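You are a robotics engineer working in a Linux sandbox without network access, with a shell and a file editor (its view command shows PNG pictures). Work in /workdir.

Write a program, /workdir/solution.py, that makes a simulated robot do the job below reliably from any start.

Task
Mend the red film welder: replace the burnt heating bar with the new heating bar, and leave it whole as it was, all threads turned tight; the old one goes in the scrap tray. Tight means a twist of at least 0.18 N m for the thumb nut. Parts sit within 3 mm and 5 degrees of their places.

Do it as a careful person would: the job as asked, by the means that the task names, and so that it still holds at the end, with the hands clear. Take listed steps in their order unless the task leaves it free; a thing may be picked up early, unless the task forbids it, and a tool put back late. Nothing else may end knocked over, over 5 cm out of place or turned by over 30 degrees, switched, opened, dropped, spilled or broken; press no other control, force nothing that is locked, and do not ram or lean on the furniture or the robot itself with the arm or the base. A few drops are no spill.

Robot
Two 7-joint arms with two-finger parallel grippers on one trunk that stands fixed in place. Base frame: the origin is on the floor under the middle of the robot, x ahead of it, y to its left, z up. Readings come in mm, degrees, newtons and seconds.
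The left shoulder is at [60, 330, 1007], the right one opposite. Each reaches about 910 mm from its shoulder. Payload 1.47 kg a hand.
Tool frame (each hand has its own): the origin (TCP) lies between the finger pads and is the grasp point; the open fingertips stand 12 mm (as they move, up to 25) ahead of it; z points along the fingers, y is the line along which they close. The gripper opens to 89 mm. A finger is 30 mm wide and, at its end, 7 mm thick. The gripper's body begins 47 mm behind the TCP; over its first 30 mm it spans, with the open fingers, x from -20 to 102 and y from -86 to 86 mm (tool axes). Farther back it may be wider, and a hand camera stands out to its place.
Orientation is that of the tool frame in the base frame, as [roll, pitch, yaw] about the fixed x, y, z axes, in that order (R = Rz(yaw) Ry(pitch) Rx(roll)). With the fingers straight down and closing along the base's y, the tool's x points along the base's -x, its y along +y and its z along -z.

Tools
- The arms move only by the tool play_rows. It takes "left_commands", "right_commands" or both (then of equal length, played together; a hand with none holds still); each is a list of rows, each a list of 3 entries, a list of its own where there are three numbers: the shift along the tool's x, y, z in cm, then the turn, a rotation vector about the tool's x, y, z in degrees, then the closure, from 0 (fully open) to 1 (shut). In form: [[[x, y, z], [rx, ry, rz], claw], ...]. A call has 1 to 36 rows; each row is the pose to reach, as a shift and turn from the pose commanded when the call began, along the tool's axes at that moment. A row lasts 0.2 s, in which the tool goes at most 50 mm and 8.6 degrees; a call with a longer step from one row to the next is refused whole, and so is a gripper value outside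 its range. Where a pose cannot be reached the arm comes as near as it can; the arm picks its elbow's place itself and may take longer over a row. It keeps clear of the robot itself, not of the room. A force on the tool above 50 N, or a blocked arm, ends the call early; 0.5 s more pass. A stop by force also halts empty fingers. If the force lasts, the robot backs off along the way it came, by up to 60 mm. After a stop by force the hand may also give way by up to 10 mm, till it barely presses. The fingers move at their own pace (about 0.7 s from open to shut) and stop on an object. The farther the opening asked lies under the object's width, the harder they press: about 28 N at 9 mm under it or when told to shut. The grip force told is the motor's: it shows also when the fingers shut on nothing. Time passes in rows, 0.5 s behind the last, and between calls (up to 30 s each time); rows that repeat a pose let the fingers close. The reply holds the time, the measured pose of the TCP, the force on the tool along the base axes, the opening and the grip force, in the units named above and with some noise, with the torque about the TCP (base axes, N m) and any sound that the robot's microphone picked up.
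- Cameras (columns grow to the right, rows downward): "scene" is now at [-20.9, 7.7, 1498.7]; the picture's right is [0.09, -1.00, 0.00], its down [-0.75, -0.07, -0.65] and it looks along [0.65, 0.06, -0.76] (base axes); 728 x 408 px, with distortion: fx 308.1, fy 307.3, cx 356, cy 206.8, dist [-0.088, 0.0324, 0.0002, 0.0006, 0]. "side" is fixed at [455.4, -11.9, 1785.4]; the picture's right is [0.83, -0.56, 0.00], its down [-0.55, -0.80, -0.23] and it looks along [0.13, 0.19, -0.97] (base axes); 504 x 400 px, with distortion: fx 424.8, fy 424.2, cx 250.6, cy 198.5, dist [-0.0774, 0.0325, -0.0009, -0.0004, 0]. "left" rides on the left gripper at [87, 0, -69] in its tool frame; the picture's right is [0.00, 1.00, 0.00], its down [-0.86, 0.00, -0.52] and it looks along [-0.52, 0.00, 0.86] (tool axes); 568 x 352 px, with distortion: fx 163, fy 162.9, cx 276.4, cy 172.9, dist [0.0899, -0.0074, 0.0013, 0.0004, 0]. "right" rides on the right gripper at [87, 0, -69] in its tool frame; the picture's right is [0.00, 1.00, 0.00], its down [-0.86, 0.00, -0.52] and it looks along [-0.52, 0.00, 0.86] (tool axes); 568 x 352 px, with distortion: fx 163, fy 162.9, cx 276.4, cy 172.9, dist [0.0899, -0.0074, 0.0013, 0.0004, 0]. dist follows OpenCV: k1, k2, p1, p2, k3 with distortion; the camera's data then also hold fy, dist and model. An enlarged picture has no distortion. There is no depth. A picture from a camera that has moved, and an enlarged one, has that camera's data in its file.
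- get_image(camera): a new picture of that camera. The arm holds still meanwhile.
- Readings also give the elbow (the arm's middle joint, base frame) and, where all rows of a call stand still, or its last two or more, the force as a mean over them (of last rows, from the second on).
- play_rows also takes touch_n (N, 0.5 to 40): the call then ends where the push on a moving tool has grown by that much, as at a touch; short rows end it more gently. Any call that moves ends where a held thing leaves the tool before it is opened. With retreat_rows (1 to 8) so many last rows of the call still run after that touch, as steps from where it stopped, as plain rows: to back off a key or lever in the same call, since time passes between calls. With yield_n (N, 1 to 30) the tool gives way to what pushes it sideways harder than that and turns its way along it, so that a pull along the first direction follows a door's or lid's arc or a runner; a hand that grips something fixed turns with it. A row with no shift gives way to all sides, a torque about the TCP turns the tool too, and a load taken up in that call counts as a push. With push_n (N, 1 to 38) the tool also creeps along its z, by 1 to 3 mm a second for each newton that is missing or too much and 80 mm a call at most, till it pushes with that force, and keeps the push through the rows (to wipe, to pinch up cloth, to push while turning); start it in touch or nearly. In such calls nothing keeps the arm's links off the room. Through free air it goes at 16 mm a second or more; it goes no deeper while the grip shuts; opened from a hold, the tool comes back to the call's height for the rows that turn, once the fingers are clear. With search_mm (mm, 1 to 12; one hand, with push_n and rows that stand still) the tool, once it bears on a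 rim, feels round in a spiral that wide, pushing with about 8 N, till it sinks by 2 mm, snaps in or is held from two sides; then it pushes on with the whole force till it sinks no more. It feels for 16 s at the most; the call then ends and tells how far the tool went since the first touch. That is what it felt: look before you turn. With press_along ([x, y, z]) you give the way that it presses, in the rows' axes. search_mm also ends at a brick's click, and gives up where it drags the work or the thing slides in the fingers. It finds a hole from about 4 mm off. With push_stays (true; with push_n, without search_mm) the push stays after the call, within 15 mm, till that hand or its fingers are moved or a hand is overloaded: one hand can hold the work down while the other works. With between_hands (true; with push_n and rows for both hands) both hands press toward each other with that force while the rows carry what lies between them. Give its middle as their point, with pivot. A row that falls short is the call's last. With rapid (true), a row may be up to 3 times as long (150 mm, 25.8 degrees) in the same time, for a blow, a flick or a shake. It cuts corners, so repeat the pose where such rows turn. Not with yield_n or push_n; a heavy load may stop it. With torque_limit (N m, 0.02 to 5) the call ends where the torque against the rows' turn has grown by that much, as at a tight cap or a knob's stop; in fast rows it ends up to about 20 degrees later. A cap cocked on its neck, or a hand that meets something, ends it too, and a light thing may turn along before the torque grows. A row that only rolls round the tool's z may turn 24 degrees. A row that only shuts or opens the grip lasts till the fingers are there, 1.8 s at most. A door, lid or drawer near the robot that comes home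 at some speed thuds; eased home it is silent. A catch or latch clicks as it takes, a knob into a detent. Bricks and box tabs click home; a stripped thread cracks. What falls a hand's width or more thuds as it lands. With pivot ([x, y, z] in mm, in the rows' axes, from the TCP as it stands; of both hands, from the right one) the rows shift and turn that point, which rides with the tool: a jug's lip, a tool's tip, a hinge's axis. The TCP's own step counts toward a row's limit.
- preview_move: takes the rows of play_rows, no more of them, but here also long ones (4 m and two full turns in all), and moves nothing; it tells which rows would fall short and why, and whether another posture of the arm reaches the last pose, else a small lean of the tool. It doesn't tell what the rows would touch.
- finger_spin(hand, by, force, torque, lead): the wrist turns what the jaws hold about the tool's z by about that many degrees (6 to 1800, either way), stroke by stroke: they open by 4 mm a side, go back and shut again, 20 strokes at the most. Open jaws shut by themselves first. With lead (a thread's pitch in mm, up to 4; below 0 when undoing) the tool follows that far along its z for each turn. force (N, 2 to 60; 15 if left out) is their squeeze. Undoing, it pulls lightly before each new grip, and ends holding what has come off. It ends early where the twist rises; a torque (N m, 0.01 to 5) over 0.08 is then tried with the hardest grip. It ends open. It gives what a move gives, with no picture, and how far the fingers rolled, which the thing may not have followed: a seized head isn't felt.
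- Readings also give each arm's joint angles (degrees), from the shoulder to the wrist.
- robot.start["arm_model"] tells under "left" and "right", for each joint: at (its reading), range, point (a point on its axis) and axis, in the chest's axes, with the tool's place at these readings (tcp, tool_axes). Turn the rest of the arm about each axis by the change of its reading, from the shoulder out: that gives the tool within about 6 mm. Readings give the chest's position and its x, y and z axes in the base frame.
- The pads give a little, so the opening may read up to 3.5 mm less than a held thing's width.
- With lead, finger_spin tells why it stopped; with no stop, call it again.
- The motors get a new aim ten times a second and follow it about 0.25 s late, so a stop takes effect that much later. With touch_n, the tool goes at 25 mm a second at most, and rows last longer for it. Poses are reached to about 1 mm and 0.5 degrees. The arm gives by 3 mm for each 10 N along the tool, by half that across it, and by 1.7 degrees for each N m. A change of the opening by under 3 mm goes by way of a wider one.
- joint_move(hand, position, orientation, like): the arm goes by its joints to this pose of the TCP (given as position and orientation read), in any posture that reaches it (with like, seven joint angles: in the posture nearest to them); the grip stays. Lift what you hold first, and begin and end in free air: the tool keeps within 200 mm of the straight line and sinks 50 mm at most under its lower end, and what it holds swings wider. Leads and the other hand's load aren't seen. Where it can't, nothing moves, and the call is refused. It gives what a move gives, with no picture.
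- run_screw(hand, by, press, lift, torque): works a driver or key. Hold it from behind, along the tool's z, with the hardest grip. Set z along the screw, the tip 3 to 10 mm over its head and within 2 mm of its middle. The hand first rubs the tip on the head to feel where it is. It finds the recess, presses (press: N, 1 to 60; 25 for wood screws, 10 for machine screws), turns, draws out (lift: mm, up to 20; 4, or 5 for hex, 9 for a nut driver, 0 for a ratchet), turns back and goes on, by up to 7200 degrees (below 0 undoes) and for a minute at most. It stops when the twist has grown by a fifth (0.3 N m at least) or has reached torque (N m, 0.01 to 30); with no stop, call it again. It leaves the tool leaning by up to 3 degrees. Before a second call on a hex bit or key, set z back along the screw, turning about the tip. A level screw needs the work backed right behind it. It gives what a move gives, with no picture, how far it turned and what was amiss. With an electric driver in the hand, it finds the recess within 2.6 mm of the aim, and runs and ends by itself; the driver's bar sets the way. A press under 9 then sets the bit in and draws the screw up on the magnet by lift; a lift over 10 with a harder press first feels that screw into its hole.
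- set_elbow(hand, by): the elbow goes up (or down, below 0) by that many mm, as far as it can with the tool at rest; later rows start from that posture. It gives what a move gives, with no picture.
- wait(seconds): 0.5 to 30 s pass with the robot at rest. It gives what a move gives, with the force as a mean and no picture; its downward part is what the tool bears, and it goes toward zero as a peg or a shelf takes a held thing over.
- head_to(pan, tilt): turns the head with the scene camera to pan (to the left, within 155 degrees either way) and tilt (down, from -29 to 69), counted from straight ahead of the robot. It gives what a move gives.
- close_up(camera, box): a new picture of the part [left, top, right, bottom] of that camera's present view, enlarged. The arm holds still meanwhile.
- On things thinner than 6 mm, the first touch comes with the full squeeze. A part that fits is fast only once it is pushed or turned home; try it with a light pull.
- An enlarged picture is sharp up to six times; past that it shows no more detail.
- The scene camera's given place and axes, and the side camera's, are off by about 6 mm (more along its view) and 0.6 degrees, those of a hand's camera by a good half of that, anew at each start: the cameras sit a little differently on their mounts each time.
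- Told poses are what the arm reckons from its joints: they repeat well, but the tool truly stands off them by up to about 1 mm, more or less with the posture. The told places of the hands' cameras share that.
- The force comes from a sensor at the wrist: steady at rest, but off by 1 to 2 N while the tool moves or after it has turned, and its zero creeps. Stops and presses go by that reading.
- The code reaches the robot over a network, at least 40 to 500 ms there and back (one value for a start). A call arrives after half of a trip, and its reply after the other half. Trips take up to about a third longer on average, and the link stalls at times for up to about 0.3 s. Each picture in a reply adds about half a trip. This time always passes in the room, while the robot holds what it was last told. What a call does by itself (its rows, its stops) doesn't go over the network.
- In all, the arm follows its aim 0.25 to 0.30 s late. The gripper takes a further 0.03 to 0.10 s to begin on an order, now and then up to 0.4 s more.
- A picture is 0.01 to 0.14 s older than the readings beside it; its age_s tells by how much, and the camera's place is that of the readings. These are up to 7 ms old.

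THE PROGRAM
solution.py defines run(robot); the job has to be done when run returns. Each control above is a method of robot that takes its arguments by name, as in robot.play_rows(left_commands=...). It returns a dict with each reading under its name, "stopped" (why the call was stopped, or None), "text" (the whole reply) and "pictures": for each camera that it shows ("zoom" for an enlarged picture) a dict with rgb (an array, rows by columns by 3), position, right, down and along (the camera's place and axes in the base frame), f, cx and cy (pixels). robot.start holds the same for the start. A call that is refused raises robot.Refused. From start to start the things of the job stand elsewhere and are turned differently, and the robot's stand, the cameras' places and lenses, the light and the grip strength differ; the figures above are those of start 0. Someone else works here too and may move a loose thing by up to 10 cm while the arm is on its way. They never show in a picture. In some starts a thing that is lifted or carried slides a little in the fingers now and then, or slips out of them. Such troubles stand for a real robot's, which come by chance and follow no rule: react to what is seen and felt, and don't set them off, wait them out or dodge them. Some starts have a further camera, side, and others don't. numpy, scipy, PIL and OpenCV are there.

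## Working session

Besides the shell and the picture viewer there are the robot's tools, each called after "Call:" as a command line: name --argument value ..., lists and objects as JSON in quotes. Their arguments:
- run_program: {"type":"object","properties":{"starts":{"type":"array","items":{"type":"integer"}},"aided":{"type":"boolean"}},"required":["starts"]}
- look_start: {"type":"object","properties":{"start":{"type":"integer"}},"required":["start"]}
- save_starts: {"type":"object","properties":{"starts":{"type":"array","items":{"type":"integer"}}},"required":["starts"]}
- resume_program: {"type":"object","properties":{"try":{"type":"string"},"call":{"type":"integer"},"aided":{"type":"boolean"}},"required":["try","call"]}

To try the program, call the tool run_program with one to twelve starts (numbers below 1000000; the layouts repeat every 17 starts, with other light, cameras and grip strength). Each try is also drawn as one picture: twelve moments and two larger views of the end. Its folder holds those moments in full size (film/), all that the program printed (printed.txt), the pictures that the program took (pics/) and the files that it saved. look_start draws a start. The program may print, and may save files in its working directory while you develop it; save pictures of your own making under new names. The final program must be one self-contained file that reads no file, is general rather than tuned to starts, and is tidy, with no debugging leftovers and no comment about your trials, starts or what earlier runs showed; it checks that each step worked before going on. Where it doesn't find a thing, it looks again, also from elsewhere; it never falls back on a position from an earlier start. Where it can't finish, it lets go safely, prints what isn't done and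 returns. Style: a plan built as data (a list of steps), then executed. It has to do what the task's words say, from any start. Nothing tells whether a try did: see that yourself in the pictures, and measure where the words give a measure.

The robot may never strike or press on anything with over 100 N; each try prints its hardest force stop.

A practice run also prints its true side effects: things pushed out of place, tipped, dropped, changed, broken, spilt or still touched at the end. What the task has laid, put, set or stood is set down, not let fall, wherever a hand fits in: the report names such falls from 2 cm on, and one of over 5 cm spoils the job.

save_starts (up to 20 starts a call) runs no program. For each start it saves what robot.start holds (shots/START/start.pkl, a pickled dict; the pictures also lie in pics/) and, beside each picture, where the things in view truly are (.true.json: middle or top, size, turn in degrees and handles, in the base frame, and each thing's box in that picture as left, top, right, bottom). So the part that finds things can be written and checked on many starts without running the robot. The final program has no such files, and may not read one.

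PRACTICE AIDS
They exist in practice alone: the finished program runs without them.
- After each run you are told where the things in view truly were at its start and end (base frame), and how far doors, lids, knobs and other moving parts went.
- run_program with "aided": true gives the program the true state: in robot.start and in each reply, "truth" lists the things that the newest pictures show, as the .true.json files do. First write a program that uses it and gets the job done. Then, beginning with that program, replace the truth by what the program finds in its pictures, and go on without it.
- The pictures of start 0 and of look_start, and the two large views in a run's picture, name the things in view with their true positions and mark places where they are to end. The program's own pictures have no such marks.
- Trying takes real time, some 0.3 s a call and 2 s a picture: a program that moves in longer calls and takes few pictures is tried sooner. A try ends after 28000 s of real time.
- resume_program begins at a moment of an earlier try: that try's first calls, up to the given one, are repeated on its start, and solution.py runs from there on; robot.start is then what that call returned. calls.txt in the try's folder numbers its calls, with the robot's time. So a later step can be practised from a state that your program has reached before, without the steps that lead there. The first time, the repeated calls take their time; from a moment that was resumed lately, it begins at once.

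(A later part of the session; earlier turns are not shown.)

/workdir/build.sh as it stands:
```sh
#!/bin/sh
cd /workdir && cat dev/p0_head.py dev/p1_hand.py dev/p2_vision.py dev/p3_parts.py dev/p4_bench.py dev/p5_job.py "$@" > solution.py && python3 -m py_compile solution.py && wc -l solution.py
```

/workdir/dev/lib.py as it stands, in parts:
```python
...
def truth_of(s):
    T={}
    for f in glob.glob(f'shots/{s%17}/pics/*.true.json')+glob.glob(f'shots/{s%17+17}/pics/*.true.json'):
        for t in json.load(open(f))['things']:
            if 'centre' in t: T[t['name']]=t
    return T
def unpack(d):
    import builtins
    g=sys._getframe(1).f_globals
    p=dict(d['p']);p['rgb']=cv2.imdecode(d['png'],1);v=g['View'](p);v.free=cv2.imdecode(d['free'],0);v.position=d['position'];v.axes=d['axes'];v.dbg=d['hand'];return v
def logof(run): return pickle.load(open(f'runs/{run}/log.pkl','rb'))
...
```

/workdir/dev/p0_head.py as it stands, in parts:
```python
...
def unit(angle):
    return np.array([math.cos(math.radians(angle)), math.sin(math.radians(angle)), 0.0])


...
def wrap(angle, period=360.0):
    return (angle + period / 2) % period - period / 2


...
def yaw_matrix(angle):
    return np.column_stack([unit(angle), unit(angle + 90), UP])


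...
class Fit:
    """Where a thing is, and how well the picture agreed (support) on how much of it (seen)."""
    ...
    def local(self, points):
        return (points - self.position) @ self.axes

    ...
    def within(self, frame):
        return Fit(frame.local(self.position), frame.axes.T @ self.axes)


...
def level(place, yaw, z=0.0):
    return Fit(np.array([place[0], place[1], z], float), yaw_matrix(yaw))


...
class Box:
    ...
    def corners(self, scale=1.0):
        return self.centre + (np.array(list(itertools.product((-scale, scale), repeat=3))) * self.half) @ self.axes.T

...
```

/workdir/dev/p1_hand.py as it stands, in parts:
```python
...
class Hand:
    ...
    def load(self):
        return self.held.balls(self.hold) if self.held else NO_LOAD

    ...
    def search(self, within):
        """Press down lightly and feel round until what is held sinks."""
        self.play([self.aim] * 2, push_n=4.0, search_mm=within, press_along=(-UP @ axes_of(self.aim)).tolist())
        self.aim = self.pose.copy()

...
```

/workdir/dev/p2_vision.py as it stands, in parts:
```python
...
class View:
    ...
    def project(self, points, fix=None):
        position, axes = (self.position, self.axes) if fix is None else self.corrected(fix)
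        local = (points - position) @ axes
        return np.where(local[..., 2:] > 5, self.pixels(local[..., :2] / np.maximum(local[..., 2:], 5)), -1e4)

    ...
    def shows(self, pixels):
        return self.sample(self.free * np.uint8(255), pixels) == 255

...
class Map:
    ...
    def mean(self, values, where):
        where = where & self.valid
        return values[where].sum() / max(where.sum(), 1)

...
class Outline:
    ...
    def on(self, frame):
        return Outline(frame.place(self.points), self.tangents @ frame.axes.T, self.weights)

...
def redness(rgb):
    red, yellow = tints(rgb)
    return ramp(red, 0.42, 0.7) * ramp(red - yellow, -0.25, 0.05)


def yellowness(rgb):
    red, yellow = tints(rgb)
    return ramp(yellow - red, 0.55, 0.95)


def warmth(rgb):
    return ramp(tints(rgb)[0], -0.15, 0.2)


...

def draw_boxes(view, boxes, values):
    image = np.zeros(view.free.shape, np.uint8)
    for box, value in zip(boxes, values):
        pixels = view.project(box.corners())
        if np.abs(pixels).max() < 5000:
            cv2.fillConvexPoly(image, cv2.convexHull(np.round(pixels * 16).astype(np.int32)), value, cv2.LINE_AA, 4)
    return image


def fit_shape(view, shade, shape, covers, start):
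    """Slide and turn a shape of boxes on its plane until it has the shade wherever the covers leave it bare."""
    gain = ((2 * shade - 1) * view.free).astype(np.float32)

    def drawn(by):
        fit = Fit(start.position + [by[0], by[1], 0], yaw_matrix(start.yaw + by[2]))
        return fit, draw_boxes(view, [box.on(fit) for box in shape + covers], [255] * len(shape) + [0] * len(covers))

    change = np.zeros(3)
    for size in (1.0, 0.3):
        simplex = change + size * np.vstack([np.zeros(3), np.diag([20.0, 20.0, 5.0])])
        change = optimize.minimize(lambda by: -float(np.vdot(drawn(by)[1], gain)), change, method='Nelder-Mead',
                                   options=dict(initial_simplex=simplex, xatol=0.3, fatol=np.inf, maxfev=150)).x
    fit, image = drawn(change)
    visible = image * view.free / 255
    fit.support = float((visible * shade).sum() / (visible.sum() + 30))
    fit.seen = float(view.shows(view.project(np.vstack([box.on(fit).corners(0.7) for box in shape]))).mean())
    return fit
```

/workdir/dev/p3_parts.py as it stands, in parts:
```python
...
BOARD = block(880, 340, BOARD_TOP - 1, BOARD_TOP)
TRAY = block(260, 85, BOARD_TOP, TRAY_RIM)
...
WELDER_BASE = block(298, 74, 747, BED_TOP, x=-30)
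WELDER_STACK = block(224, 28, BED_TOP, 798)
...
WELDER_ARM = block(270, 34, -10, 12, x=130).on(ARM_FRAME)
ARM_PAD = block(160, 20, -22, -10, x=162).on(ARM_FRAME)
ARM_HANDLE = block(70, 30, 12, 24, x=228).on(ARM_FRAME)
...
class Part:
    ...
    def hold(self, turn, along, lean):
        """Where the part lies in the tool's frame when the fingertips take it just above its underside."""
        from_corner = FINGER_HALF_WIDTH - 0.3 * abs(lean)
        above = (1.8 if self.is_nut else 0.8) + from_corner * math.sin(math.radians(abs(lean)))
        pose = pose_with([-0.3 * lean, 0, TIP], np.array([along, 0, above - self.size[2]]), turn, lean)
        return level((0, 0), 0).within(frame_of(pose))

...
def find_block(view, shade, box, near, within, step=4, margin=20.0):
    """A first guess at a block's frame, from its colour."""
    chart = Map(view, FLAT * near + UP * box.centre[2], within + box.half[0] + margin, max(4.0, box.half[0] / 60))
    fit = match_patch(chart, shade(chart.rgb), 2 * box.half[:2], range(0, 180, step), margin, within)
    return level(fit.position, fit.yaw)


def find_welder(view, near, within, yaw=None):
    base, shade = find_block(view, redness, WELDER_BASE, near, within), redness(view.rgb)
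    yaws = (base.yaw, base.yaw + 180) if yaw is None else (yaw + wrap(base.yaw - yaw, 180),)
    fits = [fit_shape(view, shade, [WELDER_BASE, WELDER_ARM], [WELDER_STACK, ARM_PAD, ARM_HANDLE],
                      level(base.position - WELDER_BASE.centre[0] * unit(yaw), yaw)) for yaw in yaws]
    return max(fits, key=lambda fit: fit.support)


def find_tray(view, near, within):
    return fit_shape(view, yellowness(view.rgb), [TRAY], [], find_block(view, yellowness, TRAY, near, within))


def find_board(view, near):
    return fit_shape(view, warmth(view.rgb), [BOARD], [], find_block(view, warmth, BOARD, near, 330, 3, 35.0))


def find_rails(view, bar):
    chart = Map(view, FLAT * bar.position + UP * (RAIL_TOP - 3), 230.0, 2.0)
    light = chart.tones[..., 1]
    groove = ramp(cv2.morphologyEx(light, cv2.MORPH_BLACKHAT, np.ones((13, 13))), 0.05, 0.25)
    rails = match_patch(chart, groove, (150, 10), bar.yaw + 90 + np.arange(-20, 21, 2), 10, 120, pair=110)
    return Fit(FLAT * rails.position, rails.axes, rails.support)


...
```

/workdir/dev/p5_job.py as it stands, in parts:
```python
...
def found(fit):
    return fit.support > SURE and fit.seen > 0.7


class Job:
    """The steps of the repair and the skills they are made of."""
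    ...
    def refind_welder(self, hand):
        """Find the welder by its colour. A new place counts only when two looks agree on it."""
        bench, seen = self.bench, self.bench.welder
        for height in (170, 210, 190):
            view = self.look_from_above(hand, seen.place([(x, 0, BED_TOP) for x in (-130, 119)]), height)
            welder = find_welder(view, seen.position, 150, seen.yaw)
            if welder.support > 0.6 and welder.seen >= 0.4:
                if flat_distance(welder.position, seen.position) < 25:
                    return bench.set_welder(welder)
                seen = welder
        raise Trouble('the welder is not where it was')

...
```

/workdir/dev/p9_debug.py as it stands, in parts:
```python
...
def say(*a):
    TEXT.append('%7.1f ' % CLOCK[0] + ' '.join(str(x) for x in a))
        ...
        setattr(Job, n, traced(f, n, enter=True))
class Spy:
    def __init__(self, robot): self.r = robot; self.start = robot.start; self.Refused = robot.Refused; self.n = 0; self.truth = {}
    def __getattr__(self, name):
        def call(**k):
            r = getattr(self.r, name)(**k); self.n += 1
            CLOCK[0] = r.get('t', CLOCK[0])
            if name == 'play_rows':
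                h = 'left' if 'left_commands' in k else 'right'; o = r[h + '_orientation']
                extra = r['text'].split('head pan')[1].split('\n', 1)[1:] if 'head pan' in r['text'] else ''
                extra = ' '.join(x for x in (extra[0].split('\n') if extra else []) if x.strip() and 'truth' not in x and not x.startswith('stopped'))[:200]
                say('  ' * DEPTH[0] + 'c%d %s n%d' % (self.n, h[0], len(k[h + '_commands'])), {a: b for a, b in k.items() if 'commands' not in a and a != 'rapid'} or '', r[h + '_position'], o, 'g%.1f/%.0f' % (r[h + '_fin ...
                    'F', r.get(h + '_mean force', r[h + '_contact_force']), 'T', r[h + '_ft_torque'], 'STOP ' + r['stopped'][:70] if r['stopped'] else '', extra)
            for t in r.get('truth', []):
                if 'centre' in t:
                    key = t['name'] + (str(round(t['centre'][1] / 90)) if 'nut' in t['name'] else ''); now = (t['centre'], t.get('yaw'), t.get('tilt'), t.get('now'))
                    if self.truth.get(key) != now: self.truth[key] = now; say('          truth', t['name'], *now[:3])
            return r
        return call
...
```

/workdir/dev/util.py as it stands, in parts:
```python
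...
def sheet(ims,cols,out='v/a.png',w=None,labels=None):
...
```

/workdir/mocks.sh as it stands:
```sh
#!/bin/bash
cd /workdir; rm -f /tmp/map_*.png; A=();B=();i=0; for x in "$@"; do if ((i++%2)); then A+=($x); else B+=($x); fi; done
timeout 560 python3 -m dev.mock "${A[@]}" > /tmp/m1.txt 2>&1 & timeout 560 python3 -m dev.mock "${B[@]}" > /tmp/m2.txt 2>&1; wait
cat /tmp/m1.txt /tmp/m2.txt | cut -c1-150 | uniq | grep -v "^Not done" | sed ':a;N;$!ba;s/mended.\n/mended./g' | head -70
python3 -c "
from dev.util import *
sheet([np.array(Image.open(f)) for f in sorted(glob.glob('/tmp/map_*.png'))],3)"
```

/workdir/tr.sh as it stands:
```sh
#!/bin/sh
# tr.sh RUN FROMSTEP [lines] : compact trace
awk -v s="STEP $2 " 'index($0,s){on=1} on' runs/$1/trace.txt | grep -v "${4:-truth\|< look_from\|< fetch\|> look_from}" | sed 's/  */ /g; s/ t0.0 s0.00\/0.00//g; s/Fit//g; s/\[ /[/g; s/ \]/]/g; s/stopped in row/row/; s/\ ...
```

View /workdir/v/a.png

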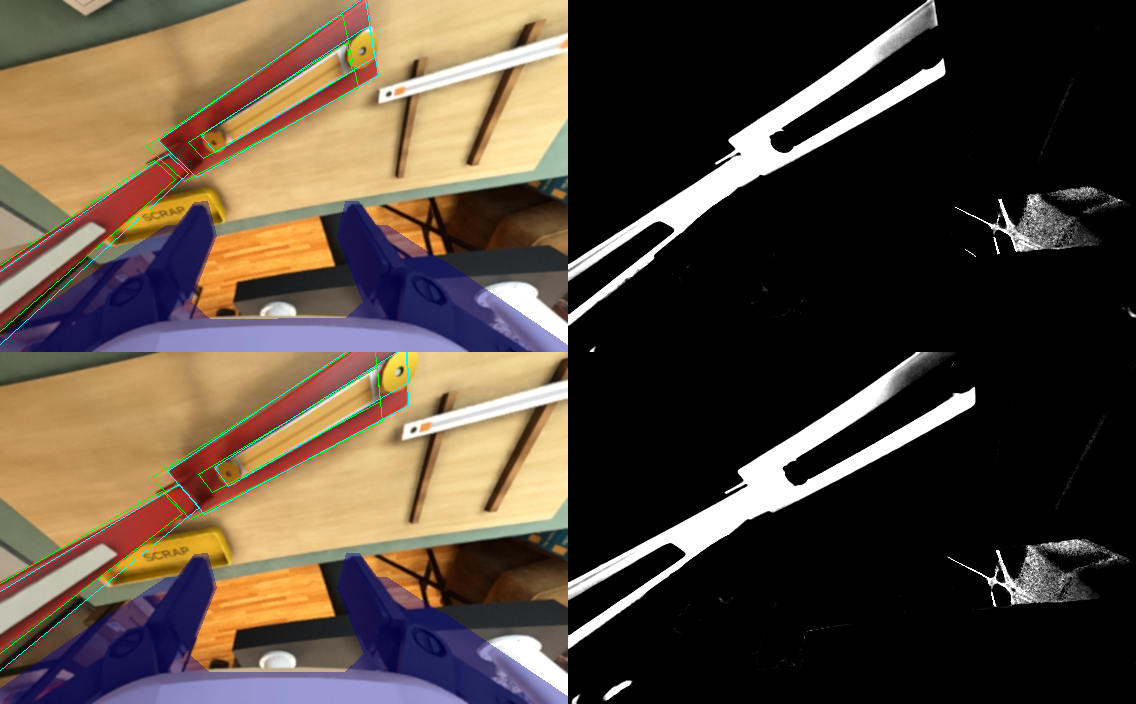

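```bash
cd /workdir; ./py <<'E'
from dev.ed import *
cut(V,"def fit_shape(",None,'''def fit_shape(view, shade, shape, start):
    """Slide and turn a shape on its plane until it has the shade. Its boxes, drawn in order, come with weights."""
    gain = ((2 * shade - 1) * view.free).astype(np.float32)

    def drawn(by):
        fit, image = Fit(start.position + [by[0], by[1], 0], yaw_matrix(start.yaw + by[2])), np.zeros_like(view.free)
        for box, weight in shape:
            pixels = view.project(box.on(fit).corners())
            if np.abs(pixels).max() < 5000:
                cv2.fillConvexPoly(image, cv2.convexHull(np.round(pixels * 16).astype(np.int32)), 255 * weight, cv2.LINE_AA, 4)
        return fit, image

    change = np.zeros(3)
    for size in (1.0, 1.0, 0.3):
        simplex = change + size * np.vstack([np.zeros(3), np.diag([20.0, 20.0, 5.0])])
        change = optimize.minimize(lambda by: -float(np.vdot(drawn(by)[1], gain)), change, method='Nelder-Mead',
                                   options=dict(initial_simplex=simplex, xatol=0.3, fatol=np.inf, maxfev=150)).x
    fit, image = drawn(change)
    visible = image * view.free / 255
    fit.support = float((visible * shade).sum() / (visible.sum() + 30))
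    fit.seen = float(view.shows(view.project(np.vstack([box.on(fit).corners(0.7) for box, weight in shape if weight]))).mean())
    return fit
''')
cut(V,"def draw_boxes(","def fit_shape(","")
cut(P,"def find_welder(","def find_rails(",'''def find_welder(view, near, within, yaw=None):
    """The arm tells the ends apart; where the heading is known it counts for little."""
    base, shade = find_block(view, redness, WELDER_BASE, near, within), redness(view.rgb)
    yaws, arm = ((base.yaw, base.yaw + 180), 1) if yaw is None else ((yaw + wrap(base.yaw - yaw, 180),), ARMW)
    shape = [(WELDER_BASE, 1), (WELDER_STACK, 0), (WELDER_ARM, arm), (ARM_PAD, 0), (ARM_HANDLE, 0)]
    fits = [fit_shape(view, shade, shape, level(base.position - WELDER_BASE.centre[0] * unit(yaw), yaw)) for yaw in yaws]
    return max(fits, key=lambda fit: fit.support)


def find_tray(view, near, within):
    return fit_shape(view, yellowness(view.rgb), [(TRAY, 1)], find_block(view, yellowness, TRAY, near, within))


def find_board(view, near):
    return fit_shape(view, warmth(view.rgb), [(BOARD, 1)], find_block(view, warmth, BOARD, near, 330, 3, 35.0))


''')
E
./py <<'E'
from dev.lib import *
load('p0_head','p2_vision','p1_hand','p3_parts')
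for run in sorted(glob.glob('runs/01[346]*')):
    run=run[5:]; T=truth_of(int(run.split('start')[1]))['bar cover']; W=level(T['centre'],T['yaw']); n=0
    for name,t,a,r in logof(run):
        if name=='find_welder' and len(a)>3 and n<3 and t<300:
            n+=1; v=unpack(a[0]); out=[]
            for ARMW in (1,0.3,0.1):
                f=find_welder(v,*a[1:]); e=W.local(f.position); out.append('%5.1f %5.1f %4.1f s%.2f/%.2f'%(e[0],e[1],wrap(f.yaw-W.yaw),f.support,f.seen))
            print(run,'hand ' if a[0]['hand'] else 'scene',' | '.join(out))
E
```

```text
013_start0 scene -10.4  14.1  0.8 s0.79/1.00 | -11.3  14.0  0.8 s0.81/1.00 | -12.0  14.0  0.8 s0.82/1.00
013_start0 hand   -6.3   1.8  0.3 s0.79/0.75 |  -6.1   1.9  0.3 s0.81/0.75 |  -6.0   1.9  0.3 s0.82/0.75
013_start0 hand   -2.9  -1.5  0.4 s0.78/0.75 |  -2.9  -1.5  0.4 s0.81/0.75 |  -2.9  -1.6  0.5 s0.82/0.75
013_start13 scene  -6.3  -1.4 -0.6 s0.78/1.00 |  -7.4  -1.2 -0.7 s0.78/1.00 |  -7.7  -1.6 -0.4 s0.79/1.00
013_start13 hand   -5.7  -1.8 -0.3 s0.86/0.75 |  -5.7  -1.8 -0.3 s0.86/0.75 |  -5.7  -1.8 -0.3 s0.86/0.75
013_start9 scene  10.2   4.7 -0.4 s0.75/1.00 |   9.3   4.4 -1.1 s0.76/1.00 |   9.2   4.3 -1.2 s0.76/1.00
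013_start9 scene   9.7   4.6 -0.6 s0.75/1.00 |   8.9   4.4 -1.2 s0.76/1.00 |   9.4   4.4 -1.2 s0.76/1.00
013_start9 scene   9.8   4.6 -0.6 s0.75/1.00 |   9.3   4.5 -1.2 s0.76/1.00 |   9.6   4.6 -1.2 s0.76/1.00
014_start0 scene -10.4  14.4  1.0 s0.80/1.00 | -11.3  13.9  0.7 s0.81/1.00 | -11.8  14.0  0.8 s0.82/1.00
014_start0 hand   -6.6   1.8  0.3 s0.79/0.75 |  -6.3   1.8  0.4 s0.81/0.75 |  -6.5   1.7  0.3 s0.81/0.75
014_start2 scene  -0.4  -7.1  1.0 s0.81/1.00 |  -1.0  -7.4  0.5 s0.82/1.00 |  -1.6  -7.2  0.3 s0.82/1.00
014_start2 hand  -16.4   0.3 -1.0 s0.81/0.75 |  -1.1  -0.4 -0.0 s0.83/0.75 |  -0.9  -0.6 -0.0 s0.85/0.75
014_start6 scene   3.6  -1.1 -2.4 s0.81/1.00 |   3.0  -0.9 -1.4 s0.82/1.00 |   2.4  -1.2 -1.2 s0.83/1.00
014_start6 hand   -0.3  -0.7 -0.4 s0.89/0.75 |  -0.3  -0.7 -0.4 s0.89/0.75 |  -0.3  -0.7 -0.4 s0.89/0.75
014_start9 scene  10.2   4.7 -0.4 s0.75/1.00 |   9.3   4.4 -1.1 s0.76/1.00 |   9.2   4.3 -1.2 s0.76/1.00
014_start9 hand   -6.6   0.1 -1.1 s0.88/0.38 |  -6.6   0.1 -1.1 s0.88/0.38 |  -6.6   0.1 -1.1 s0.88/0.38
016_start0 scene -10.4  14.1  0.8 s0.80/1.00 | -11.0  14.0  0.7 s0.81/1.00 | -12.0  14.0  0.8 s0.82/1.00
016_start0 hand   -7.8   1.5  0.3 s0.76/0.75 |  -7.2   1.5  0.3 s0.81/0.75 |  -7.2   1.5  0.3 s0.82/0.75
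016_start1 scene   7.0   0.9  0.5 s0.76/1.00 |   6.2   0.8  0.5 s0.77/1.00 |   5.5   0.5  0.4 s0.77/1.00
016_start1 hand   -6.1  -1.2 -0.6 s0.90/0.44 |  -6.1  -1.2 -0.6 s0.90/0.44 |  -6.1  -1.2 -0.6 s0.90/0.44
016_start1 hand   -3.6  -4.2 -0.4 s0.81/0.75 |  -1.1  -4.6  0.4 s0.85/0.75 |  -1.1  -4.5  0.5 s0.87/0.75
016_start13 scene  -6.6  -1.7 -0.8 s0.77/1.00 |  -7.8  -1.7 -0.7 s0.78/1.00 |  -7.9  -2.0 -0.5 s0.78/1.00
016_start13 hand   -5.5  -1.4 -0.2 s0.85/0.75 |  -5.5  -1.4 -0.2 s0.85/0.75 |  -5.5  -1.4 -0.2 s0.85/0.75
016_start2 scene  -0.3  -7.3  1.0 s0.81/1.00 |  -1.0  -7.2  0.3 s0.82/1.00 |  -1.3  -7.3  0.4 s0.82/1.00
016_start2 hand  -22.6   0.1 -0.6 s0.82/0.75 | -13.2  -0.1 -0.5 s0.82/0.75 |  -2.1  -0.5  0.1 s0.82/0.75
016_start2 hand  -25.4   0.4 -0.8 s0.78/0.75 |  -3.0   0.1  0.0 s0.78/0.75 |  -3.0   0.3  0.3 s0.80/0.75
016_start6 scene   3.8  -0.7 -2.4 s0.81/1.00 |   2.9  -0.9 -1.4 s0.83/1.00 |   2.3  -0.9 -1.3 s0.83/1.00
016_start6 hand  -97.9  -5.7  5.4 s0.72/0.50 | -97.9  -5.7  5.4 s0.72/0.50 | -97.9  -5.7  5.4 s0.72/0.50
016_start6 hand   -2.2  -0.4 -0.4 s0.89/0.75 |  -2.2  -0.4 -0.4 s0.89/0.75 |  -2.2  -0.4 -0.4 s0.89/0.75
016_start9 scene  10.1   4.5 -0.7 s0.75/1.00 |   8.8   4.4 -1.1 s0.76/1.00 |   8.9   4.5 -1.3 s0.76/1.00
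016_start9 hand   -6.4  -0.4 -0.9 s0.87/0.38 |  -6.4  -0.4 -0.9 s0.87/0.38 |  -6.4  -0.4 -0.9 s0.87/0.38
016_start9 hand   -7.5  -0.1 -0.6 s0.88/0.50 |  -7.5  -0.1 -0.6 s0.88/0.50 |  -7.5  -0.1 -0.6 s0.88/0.50
```

```bash
cd /workdir; ./py <<'E'
from dev.ed import *
cut(P,"def find_welder(","def find_tray(",'''def find_welder(view, near, within, yaw=None):
    """The arm tells the ends apart; where the heading is known it counts for little."""
    base, shade = find_block(view, redness, WELDER_BASE, near, within), redness(view.rgb)
    yaws = (base.yaw, base.yaw + 180) if yaw is None else (yaw + wrap(base.yaw - yaw, 180),)
    starts = [level(base.position - WELDER_BASE.centre[0] * unit(turn), turn) for turn in yaws]
    starts += [] if yaw is None else [level(near, yaw)]
    shape = [(WELDER_BASE, 1), (WELDER_STACK, 0), (WELDER_ARM, 1 if yaw is None else 0.1), (ARM_PAD, 0), (ARM_HANDLE, 0)]
    return max((fit_shape(view, shade, shape, start) for start in starts), key=lambda fit: fit.support * fit.seen)


''')
sub(V,"for box, weight in shape if weight]","for box, weight in shape if weight == 1]")
sub(J,"if welder.support > 0.6 and welder.seen >= 0.4:","if found(welder):")
E
./py <<'E'
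from dev.lib import *
load('p0_head','p2_vision','p1_hand','p3_parts')
for run in sorted(glob.glob('runs/016*')):
    run=run[5:]; T=truth_of(int(run.split('start')[1]))['bar cover']; W=level(T['centre'],T['yaw']); n=0
    for name,t,a,r in logof(run):
        if name=='find_welder' and len(a)>3 and n<3 and t<300 and a[0]['hand']:
            n+=1; v=unpack(a[0]); out=[]
            for off in ((0,0),(70,50),(-80,30),(10,-95)):
                f=find_welder(v,a[1]+[*off,0],*a[2:]); e=W.local(f.position); out.append('%5.1f %5.1f %4.1f s%.2f/%.2f'%(e[0],e[1],wrap(f.yaw-W.yaw),f.support,f.seen))
            print(run,' | '.join(out))
E
./tr.sh 016_start6 4 70 "< look_from\|> look_from\| c[0-9]\|truth [^b]\|truth bu" | sed -n 12,60p | cut -c1-210
```

```text
016_start0  -7.2   1.5  0.3 s0.82/1.00 |  -7.5   1.5  0.3 s0.82/1.00 |  -7.1   1.5  0.3 s0.82/1.00 |  -7.1   1.5  0.3 s0.82/1.00
016_start1  -6.1  -1.3 -0.7 s0.90/0.88 |  -5.9  -1.2 -0.7 s0.90/0.88 |  -5.9  -1.1 -0.6 s0.90/0.88 |  -6.3  -1.1 -0.5 s0.90/0.88
016_start1  -1.1  -4.5  0.5 s0.87/1.00 |  -1.0  -4.6  0.4 s0.87/1.00 |  -1.1  -4.5  0.4 s0.87/1.00 |  -1.1  -4.6  0.4 s0.87/1.00
016_start13  -5.5  -1.4 -0.2 s0.85/1.00 |  -5.6  -1.5 -0.3 s0.85/1.00 |  -6.6  -1.3 -0.2 s0.85/1.00 |  -6.5  -1.4 -0.2 s0.85/1.00
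016_start2  -2.1  -0.5  0.1 s0.82/1.00 |  -1.8  -0.5  0.1 s0.82/1.00 |  -1.8  -0.4  0.0 s0.82/1.00 |  -2.1  -0.3  0.1 s0.82/1.00
016_start2  -3.0   0.3  0.3 s0.80/1.00 |  -2.8   0.2  0.2 s0.80/1.00 |  -3.7   0.1  0.2 s0.80/1.00 |  -2.7   0.3  0.2 s0.80/1.00
016_start2  -2.8  -0.0  0.3 s0.80/1.00 |  -2.7  -0.1  0.2 s0.80/1.00 |  -2.5  -0.0  0.2 s0.80/1.00 |  -2.5  -0.1  0.2 s0.80/1.00
016_start6  -2.4  -0.8 -0.2 s0.89/1.00 |  -1.9  -0.8 -0.3 s0.89/1.00 |  -2.1  -0.8 -0.3 s0.89/1.00 |  -2.4  -0.8 -0.2 s0.89/1.00
016_start6  -2.2  -0.5 -0.4 s0.89/1.00 |  -2.6  -0.5 -0.4 s0.89/1.00 |  -2.4  -0.4 -0.2 s0.89/1.00 |  -2.3  -0.5 -0.4 s0.89/1.00
016_start6  -2.2  -0.6 -0.2 s0.90/1.00 |  -2.0  -0.7 -0.3 s0.90/1.00 |  -2.1  -0.6 -0.3 s0.90/1.00 |  -2.1  -0.7 -0.2 s0.90/1.00
016_start9  -6.4  -0.4 -0.9 s0.87/0.75 |  -5.6  -0.2 -0.9 s0.87/0.75 |  -7.2  -0.2 -0.8 s0.87/0.75 |  -6.5  -0.4 -0.8 s0.87/0.75
016_start9  -7.5  -0.1 -0.6 s0.88/1.00 |  -8.0  -0.3 -0.5 s0.88/1.00 |  -7.8  -0.4 -0.7 s0.88/1.00 |  -6.9  -0.4 -0.5 s0.88/1.00
 282.9 truth bar cover [713.0, 205.0, 828.0] -102.0 0
 283.7 truth bar cover [713.0, 205.0, 836.0] -102.0 0
 283.7 < pick -> True 
 283.7 < fetch -> left cpu 4.4
 283.7 > set_down [left, options]
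 287.4 truth bar cover [610.0, 7.0, 750.0] -91.0 29
 287.4 ! set_down the bar cover slipped out of the fingers
 287.4 ! lay_aside the bar cover slipped out of the fingers
 287.4 > recover []
 289.7 STEP 4 call 122
 289.7 > lay_aside [bar cover]
 289.7 > refind [bar cover]
 289.7 > measure_in_space [right, bar cover, ([604.54 -89.28 758.] y-92.1)]
 295.1 #25 find [([601. -184.21 758.] y-92.1), 22] -> ([619.51 -195.5 758.18] y-92.4 t0.0 s0.23/0.97) 
 296.6 #26 search_part [., bar cover, [604.54 -89.28 844.35], 200, 752.00] -> [([611.64 7.07 751.66] y88.5 t0.0 s0.63/0.64), ([475.73 -183.22 752.27] y90.8 t0.0 s0.47/1.00), ([611.16 -9.98 7
 296.6 > measure_in_space [left, bar cover, ([611.64 7.07 751.66] y88.5 t0.0 s0.63/0.64)]
 305.4 #27 find [([614.13 102.03 751.66] y88.5), 22] -> ([614.95 83.74 753.9] y88.8 t0.0 s0.48/1.00) 
 305.4 > measure_in_space [right, bar cover, ([475.73 -183.22 752.27] y90.8 t0.0 s0.47/1.00)]
 311.0 #28 find [([474.43 -88.23 752.27] y90.8), 22] -> ([464.58 -83.47 754.3] y89.9 t0.0 s0.46/1.00) 
 316.0 #29 search_part [., bar cover, [691.71 2.74 0.], 200, 752.00] -> [([610.54 6.47 752.82] y88.5 t0.0 s0.48/1.00), ([611.33 6.04 752.52] y87.9 t0.0 s0.47/1.00), ([536.47 -73.31 751.98] y
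 316.0 > measure_in_space [left, bar cover, ([610.54 6.47 752.82] y88.5 t0.0 s0.48/1.00)]
 320.5 #30 find [([612.98 101.44 752.82] y88.5), 22] -> ([615.55 81.68 755.96] y88.7 t0.0 s0.48/1.00) 
 320.5 > measure_in_space [left, bar cover, ([611.33 6.04 752.52] y87.9 t0.0 s0.47/1.00)]
 321.8 #31 find [([614.79 100.98 752.52] y87.9), 22] -> ([614.16 83.99 752.97] y88.6 t0.0 s0.45/1.00) 
 328.0 #32 search_part [., bar cover, [686.87 -217.21 0.], 200, 752.00] -> [([528.68 -308.74 751.05] y-119.1 t0.0 s0.45/0.86), ([620.58 -37.12 752.65] y81.7 t0.0 s0.23/0.92), ([609.96 -32.03
 328.0 > measure_in_space [right, bar cover, ([528.68 -308.74 751.05] y-119.1 t0.0 s0.45/0.86)]
 333.7 #33 find [([482.53 -391.78 751.05] y-119.1), 22] -> ([483.58 -411.54 753.1] y-118.2 t0.0 s0.37/0.82) 
 338.2 #34 search_part [., bar cover, [696.56 222.68 0.], 200, 752.00] -> [([564.32 346.06 753.05] y89.1 t0.0 s0.46/1.00), ([564.01 358.87 752.29] y89.4 t0.0 s0.40/1.00), ([563.83 368.93 751
 338.2 > measure_in_space [left, bar cover, ([564.32 346.06 753.05] y89.1 t0.0 s0.46/1.00)]
 343.7 #35 find [([565.74 441.05 753.05] y89.1), 22] -> ([564.82 441.54 752.62] y89.9 t0.0 s0.32/1.00) 
 345.5 truth blue plug [808.0, 772.0, 736.0] -90.0 90
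 345.5 #36 search_part [., bar cover, [701.41 442.63 0.], 200, 752.00] -> [([580.41 328.68 751.34] y-105.9 t0.0 s0.50/0.89), ([564.96 348.28 752.44] y89.7 t0.0 s0.36/1.00), ([564.93 388.17 7
 345.5 > measure_in_space [left, bar cover, ([580.41 328.68 751.34] y-105.9 t0.0 s0.50/0.89)]
 351.4 #37 find [([554.38 237.32 751.34] y-105.9), 22] -> ([569.62 253.49 752.26] y-106.8 t0.0 s0.35/1.00) 
 351.4 ! refind the bar cover is not to be seen
 351.4 ! lay_aside the bar cover is not to be seen
 351.4 > recover []
 353.0 STEP 4 call 155
 353.0 > lay_aside [bar cover]
 353.0 > refind [bar cover]
 353.0 > measure_in_space [right, bar cover, ([604.54 -89.28 758.] y-92.1)]
 357.6 #38 find [([601. -184.21 758.] y-92.1), 22] -> ([619.37 -196.35 757.95] y-90.1 t0.0 s0.26/1.00) 
 359.1 #39 search_part [., bar cover, [604.54 -89.28 844.35], 200, 752.00] -> [([611.37 7.09 751.96] y88.5 t0.0 s0.63/0.65), ([481.12 -239.24 752.55] y-165.8 t0.0 s0.48/1.00), ([610.86 -9.84
 359.1 > measure_in_space [left, bar cover, ([611.37 7.09 751.96] y88.5 t0.0 s0.63/0.65)]
 368.1 #40 find [([613.91 102.06 751.96] y88.5), 22] -> ([611.56 83.4 752.24] y88.8 t0.0 s0.45/1.00) 
 368.1 > measure_in_space [right, bar cover, ([481.12 -239.24 752.55] y-165.8 t0.0 s0.48/1.00)]
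 373.3 #41 find [([389.03 -262.57 752.55] y-165.8), 22] -> ([406.15 -275.19 752.79] y-164.5 t0.0 s0.31/1.00) 
 379.0 #42 search_part [., bar cover, [691.71 2.74 0.], 200, 752.00] -> [([610. 7.08 751.91] y88.6 t0.0 s0.58/1.00), ([611.16 6.56 752.53] y88.0 t0.0 s0.46/1.00), ([684.84 -149.86 751.73] y-
 379.0 > measure_in_space [left, bar cover, ([610. 7.08 751.91] y88.6 t0.0 s0.58/1.00)]
```

```bash
cd /workdir; ./tr.sh 016_start13 4 200 "< look_from\|> look_from\|truth [^b]\|truth bu" | awk '/STEP 5/{exit} {print}' | sed -n 14,60p | cut -c1-190; ./py <<'E'
from dev.lib import *
load('p0_head','p2_vision','p1_hand','p3_parts')
L=logof('016_start6')
ims=[unpack(L[29][2][0]).rgb, unpack(L[27][2][1]).rgb]
ims=[cv2.resize(i,(568,352)) for i in ims]
L=logof('016_start13')
k=[i for i,l in enumerate(L) if l[0]=='search_part']
print(k)
f=sorted(glob.glob('runs/016_start13/film/*'))
ims+= [unpack(L[k[-1]][2][0]).rgb, np.array(Image.open(f[-1]).convert('RGB'))]
sheet([cv2.resize(i,(568,352)) for i in ims],2)
E
```

```text
 315.6 c114 l n2 [734.8, 186.7, 817.9] [-180.0, 0.1, -96.2] g25.9/27 F [-0.18, -0.02, 0.17]
 315.6 > lift [left, bar cover, ([0. 0. 17.8] y0.0)]
 318.0 c115 l n8 [734.7, 186.6, 850.4] [-180.0, 0.1, -96.2] g25.9/28 F [0.0, -0.1, -0.8]
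 318.0 truth bar cover [734.0, 185.0, 828.0] -96.0 0
 319.1 c116 l n1 [734.8, 186.3, 858.2] [-180.0, 0.1, -96.2] g25.9/28 F [-0.1, -0.1, -0.7]
 319.1 truth bar cover [734.0, 185.0, 836.0] -96.0 0
 319.1 < pick -> True 
 319.1 < fetch -> left cpu 1.7
 319.1 > set_down [left, options]
 321.9 c117 l n8 [612.1, 160.8, 815.4] [179.6, 0.1, -90.0] g0.0/22 F [0.1, -0.2, -0.8] T [0.03, 0.02, -0.01] STOP row 8 (left hand): the held thing left the tool; the comman 
 321.9 truth bar cover [645.0, 171.0, 744.0] -93.0 0
 321.9 ! set_down the bar cover slipped out of the fingers
 321.9 ! lay_aside the bar cover slipped out of the fingers
 321.9 > recover []
 323.6 c118 l n2 [612.6, 160.3, 816.9] [179.8, 0.0, -90.0] g36.7/0 F [-0.04, 0.0, -0.18]
 325.8 c119 l n7 [612.0, 160.6, 867.5] [179.8, 0.0, -90.0] g36.7/0 F [0.0, 0.0, -0.2]
 325.8 STEP 4 call 119
 325.8 > lay_aside [bar cover]
 325.8 > refind [bar cover]
 325.8 > measure_in_space [left, bar cover, ([611.58 161.41 748.] y-90.0)]
 328.3 c120 l n4 [604.5, 208.3, 840.3] [-179.8, -15.0, -56.9] g70.1/0 F [0.0, 0.4, -0.5]
 328.3 #24 find [([611.58 66.41 748.] y-90.0), 22] -> ([614.91 85.39 747.15] y-93.0 t0.0 s0.27/1.00) 
 331.3 c122 l n4 [549.8, 179.5, 943.4] [180.0, -0.1, -17.3] g88.8/0 F [0.2, 0.6, -0.5]
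 331.3 #25 search_part [., bar cover, [611.58 161.41 797.65], 200, 752.00] -> [([645.75 170.53 753.93] y87.1 t0.0 s0.75/1.00), ([645.96 173.9 753.49] y-92.9 t0.0 s0.73/1.00), ([645.96 174.05
 331.3 > measure_in_space [left, bar cover, ([645.75 170.53 753.93] y87.1 t0.0 s0.75/1.00)]
 336.9 c124 l n4 [637.2, 218.6, 844.2] [179.9, -0.1, -35.2] g70.1/0 F [0.3, 0.4, -0.7]
 336.9 #26 find [([650.52 265.41 753.93] y87.1), 22] -> ([649.43 269.12 744.63] y87.0 t0.0 s0.93/1.00) 
 336.9 #27 find [([640.98 75.65 753.93] y-92.9), 22] -> ([640.82 77.71 748.38] y-93.0 t0.0 s0.92/1.00) 
 336.9 sightings [([645.57 172.29 747.84] y87.0), 0.00]
 339.9 c127 l n5 [605.4, 152.2, 838.7] [-180.0, 0.0, 25.0] g70.1/0 F [0.1, 0.5, -0.6]
 339.9 #28 find [([650.53 267.16 747.83] y87.0), 22] -> ([650.01 268.27 745.21] y87.0 t0.0 s0.93/1.00) 
 339.9 #29 find [([640.61 77.42 747.86] y-93.0), 22] -> ([640.55 77.18 747.79] y-93.0 t0.0 s0.94/1.00) 
 339.9 sightings [([645.56 172.24 747.8] y87.0 t0.1 s0.00/0.00), 0.11]
 339.9 < measure_in_space -> ([645.56 172.24 747.8] y87.0 t0.1 s0.00/0.00) 
[5, 6, 7, 25]
```

View /workdir/v/a.png

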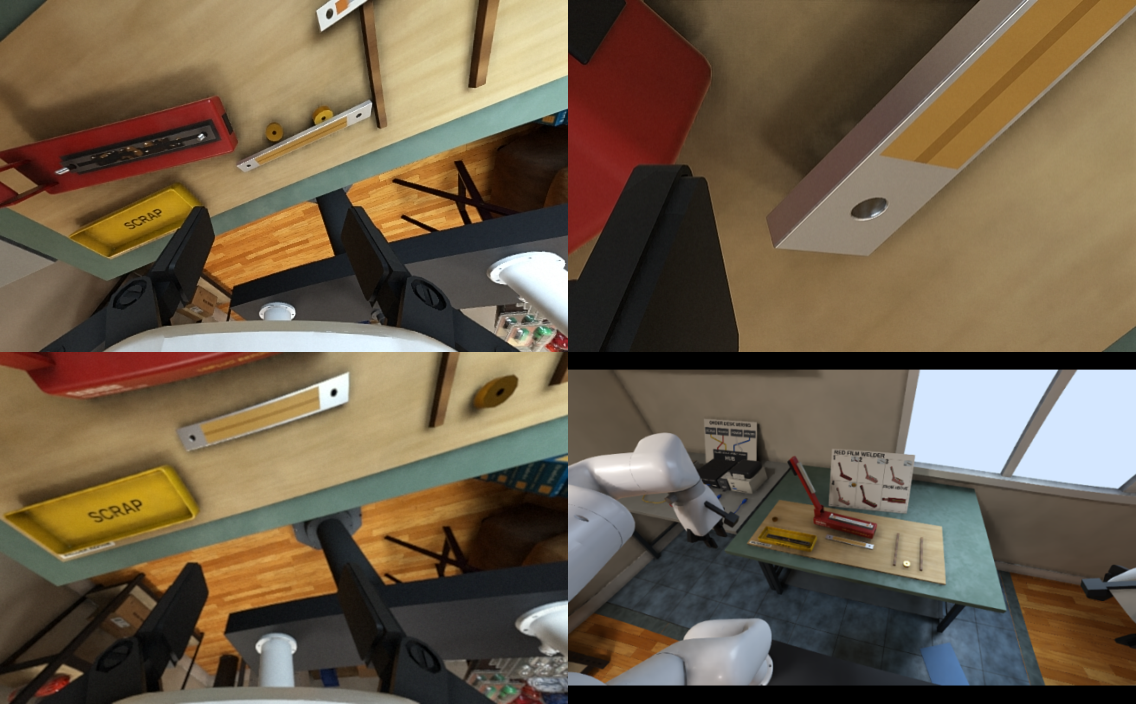

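```bash
cd /workdir; cat > holds.sh <<'E'
#!/bin/sh
# holds.sh RUNS... : how held parts sat in the fingers, and slips
cd /workdir; python3 - "$@" <<'X'
import sys,re
for run in sys.argv[1:]:
    out=[]
    for l in open(f'runs/{run}/trace.txt'):
        m=re.search(r'HELD (\S+) (.*)',l)
        if m: out.append(m[1]+m[2])
    print(run,' '.join(out))
X
E
chmod +x holds.sh; ./py <<'E'
from dev.ed import *
sub(D,"class Spy:","""_held = Job.measure_held
def measure_held(self, hand):
    before = hand.hold; _held(self, hand); d = hand.hold.within(before)
    if hand.hold is before: say('HELD', hand.held.name.split()[0], ':unseen')
    elif np.abs(d.position).max() > 1.6 or d.tilt > 1.5: say('HELD', hand.held.name.split()[0], d.position.round(1), 't%.1f' % d.tilt)
Job.measure_held = measure_held
class Spy:""")
E
./build.sh dev/p9_debug.py; ./mocks.sh 0 9
```

```text
2007 solution.py
===== 9 The welder is mended.   t=704 cpu 11 relays 0 cal 1 [('r', 0, 145), ('r', 0, 270)]
===== 0 The welder is mended.   t=701 cpu 18 relays 0 cal 2 [('l', 0, 215), ('l', 0, 270)]
```

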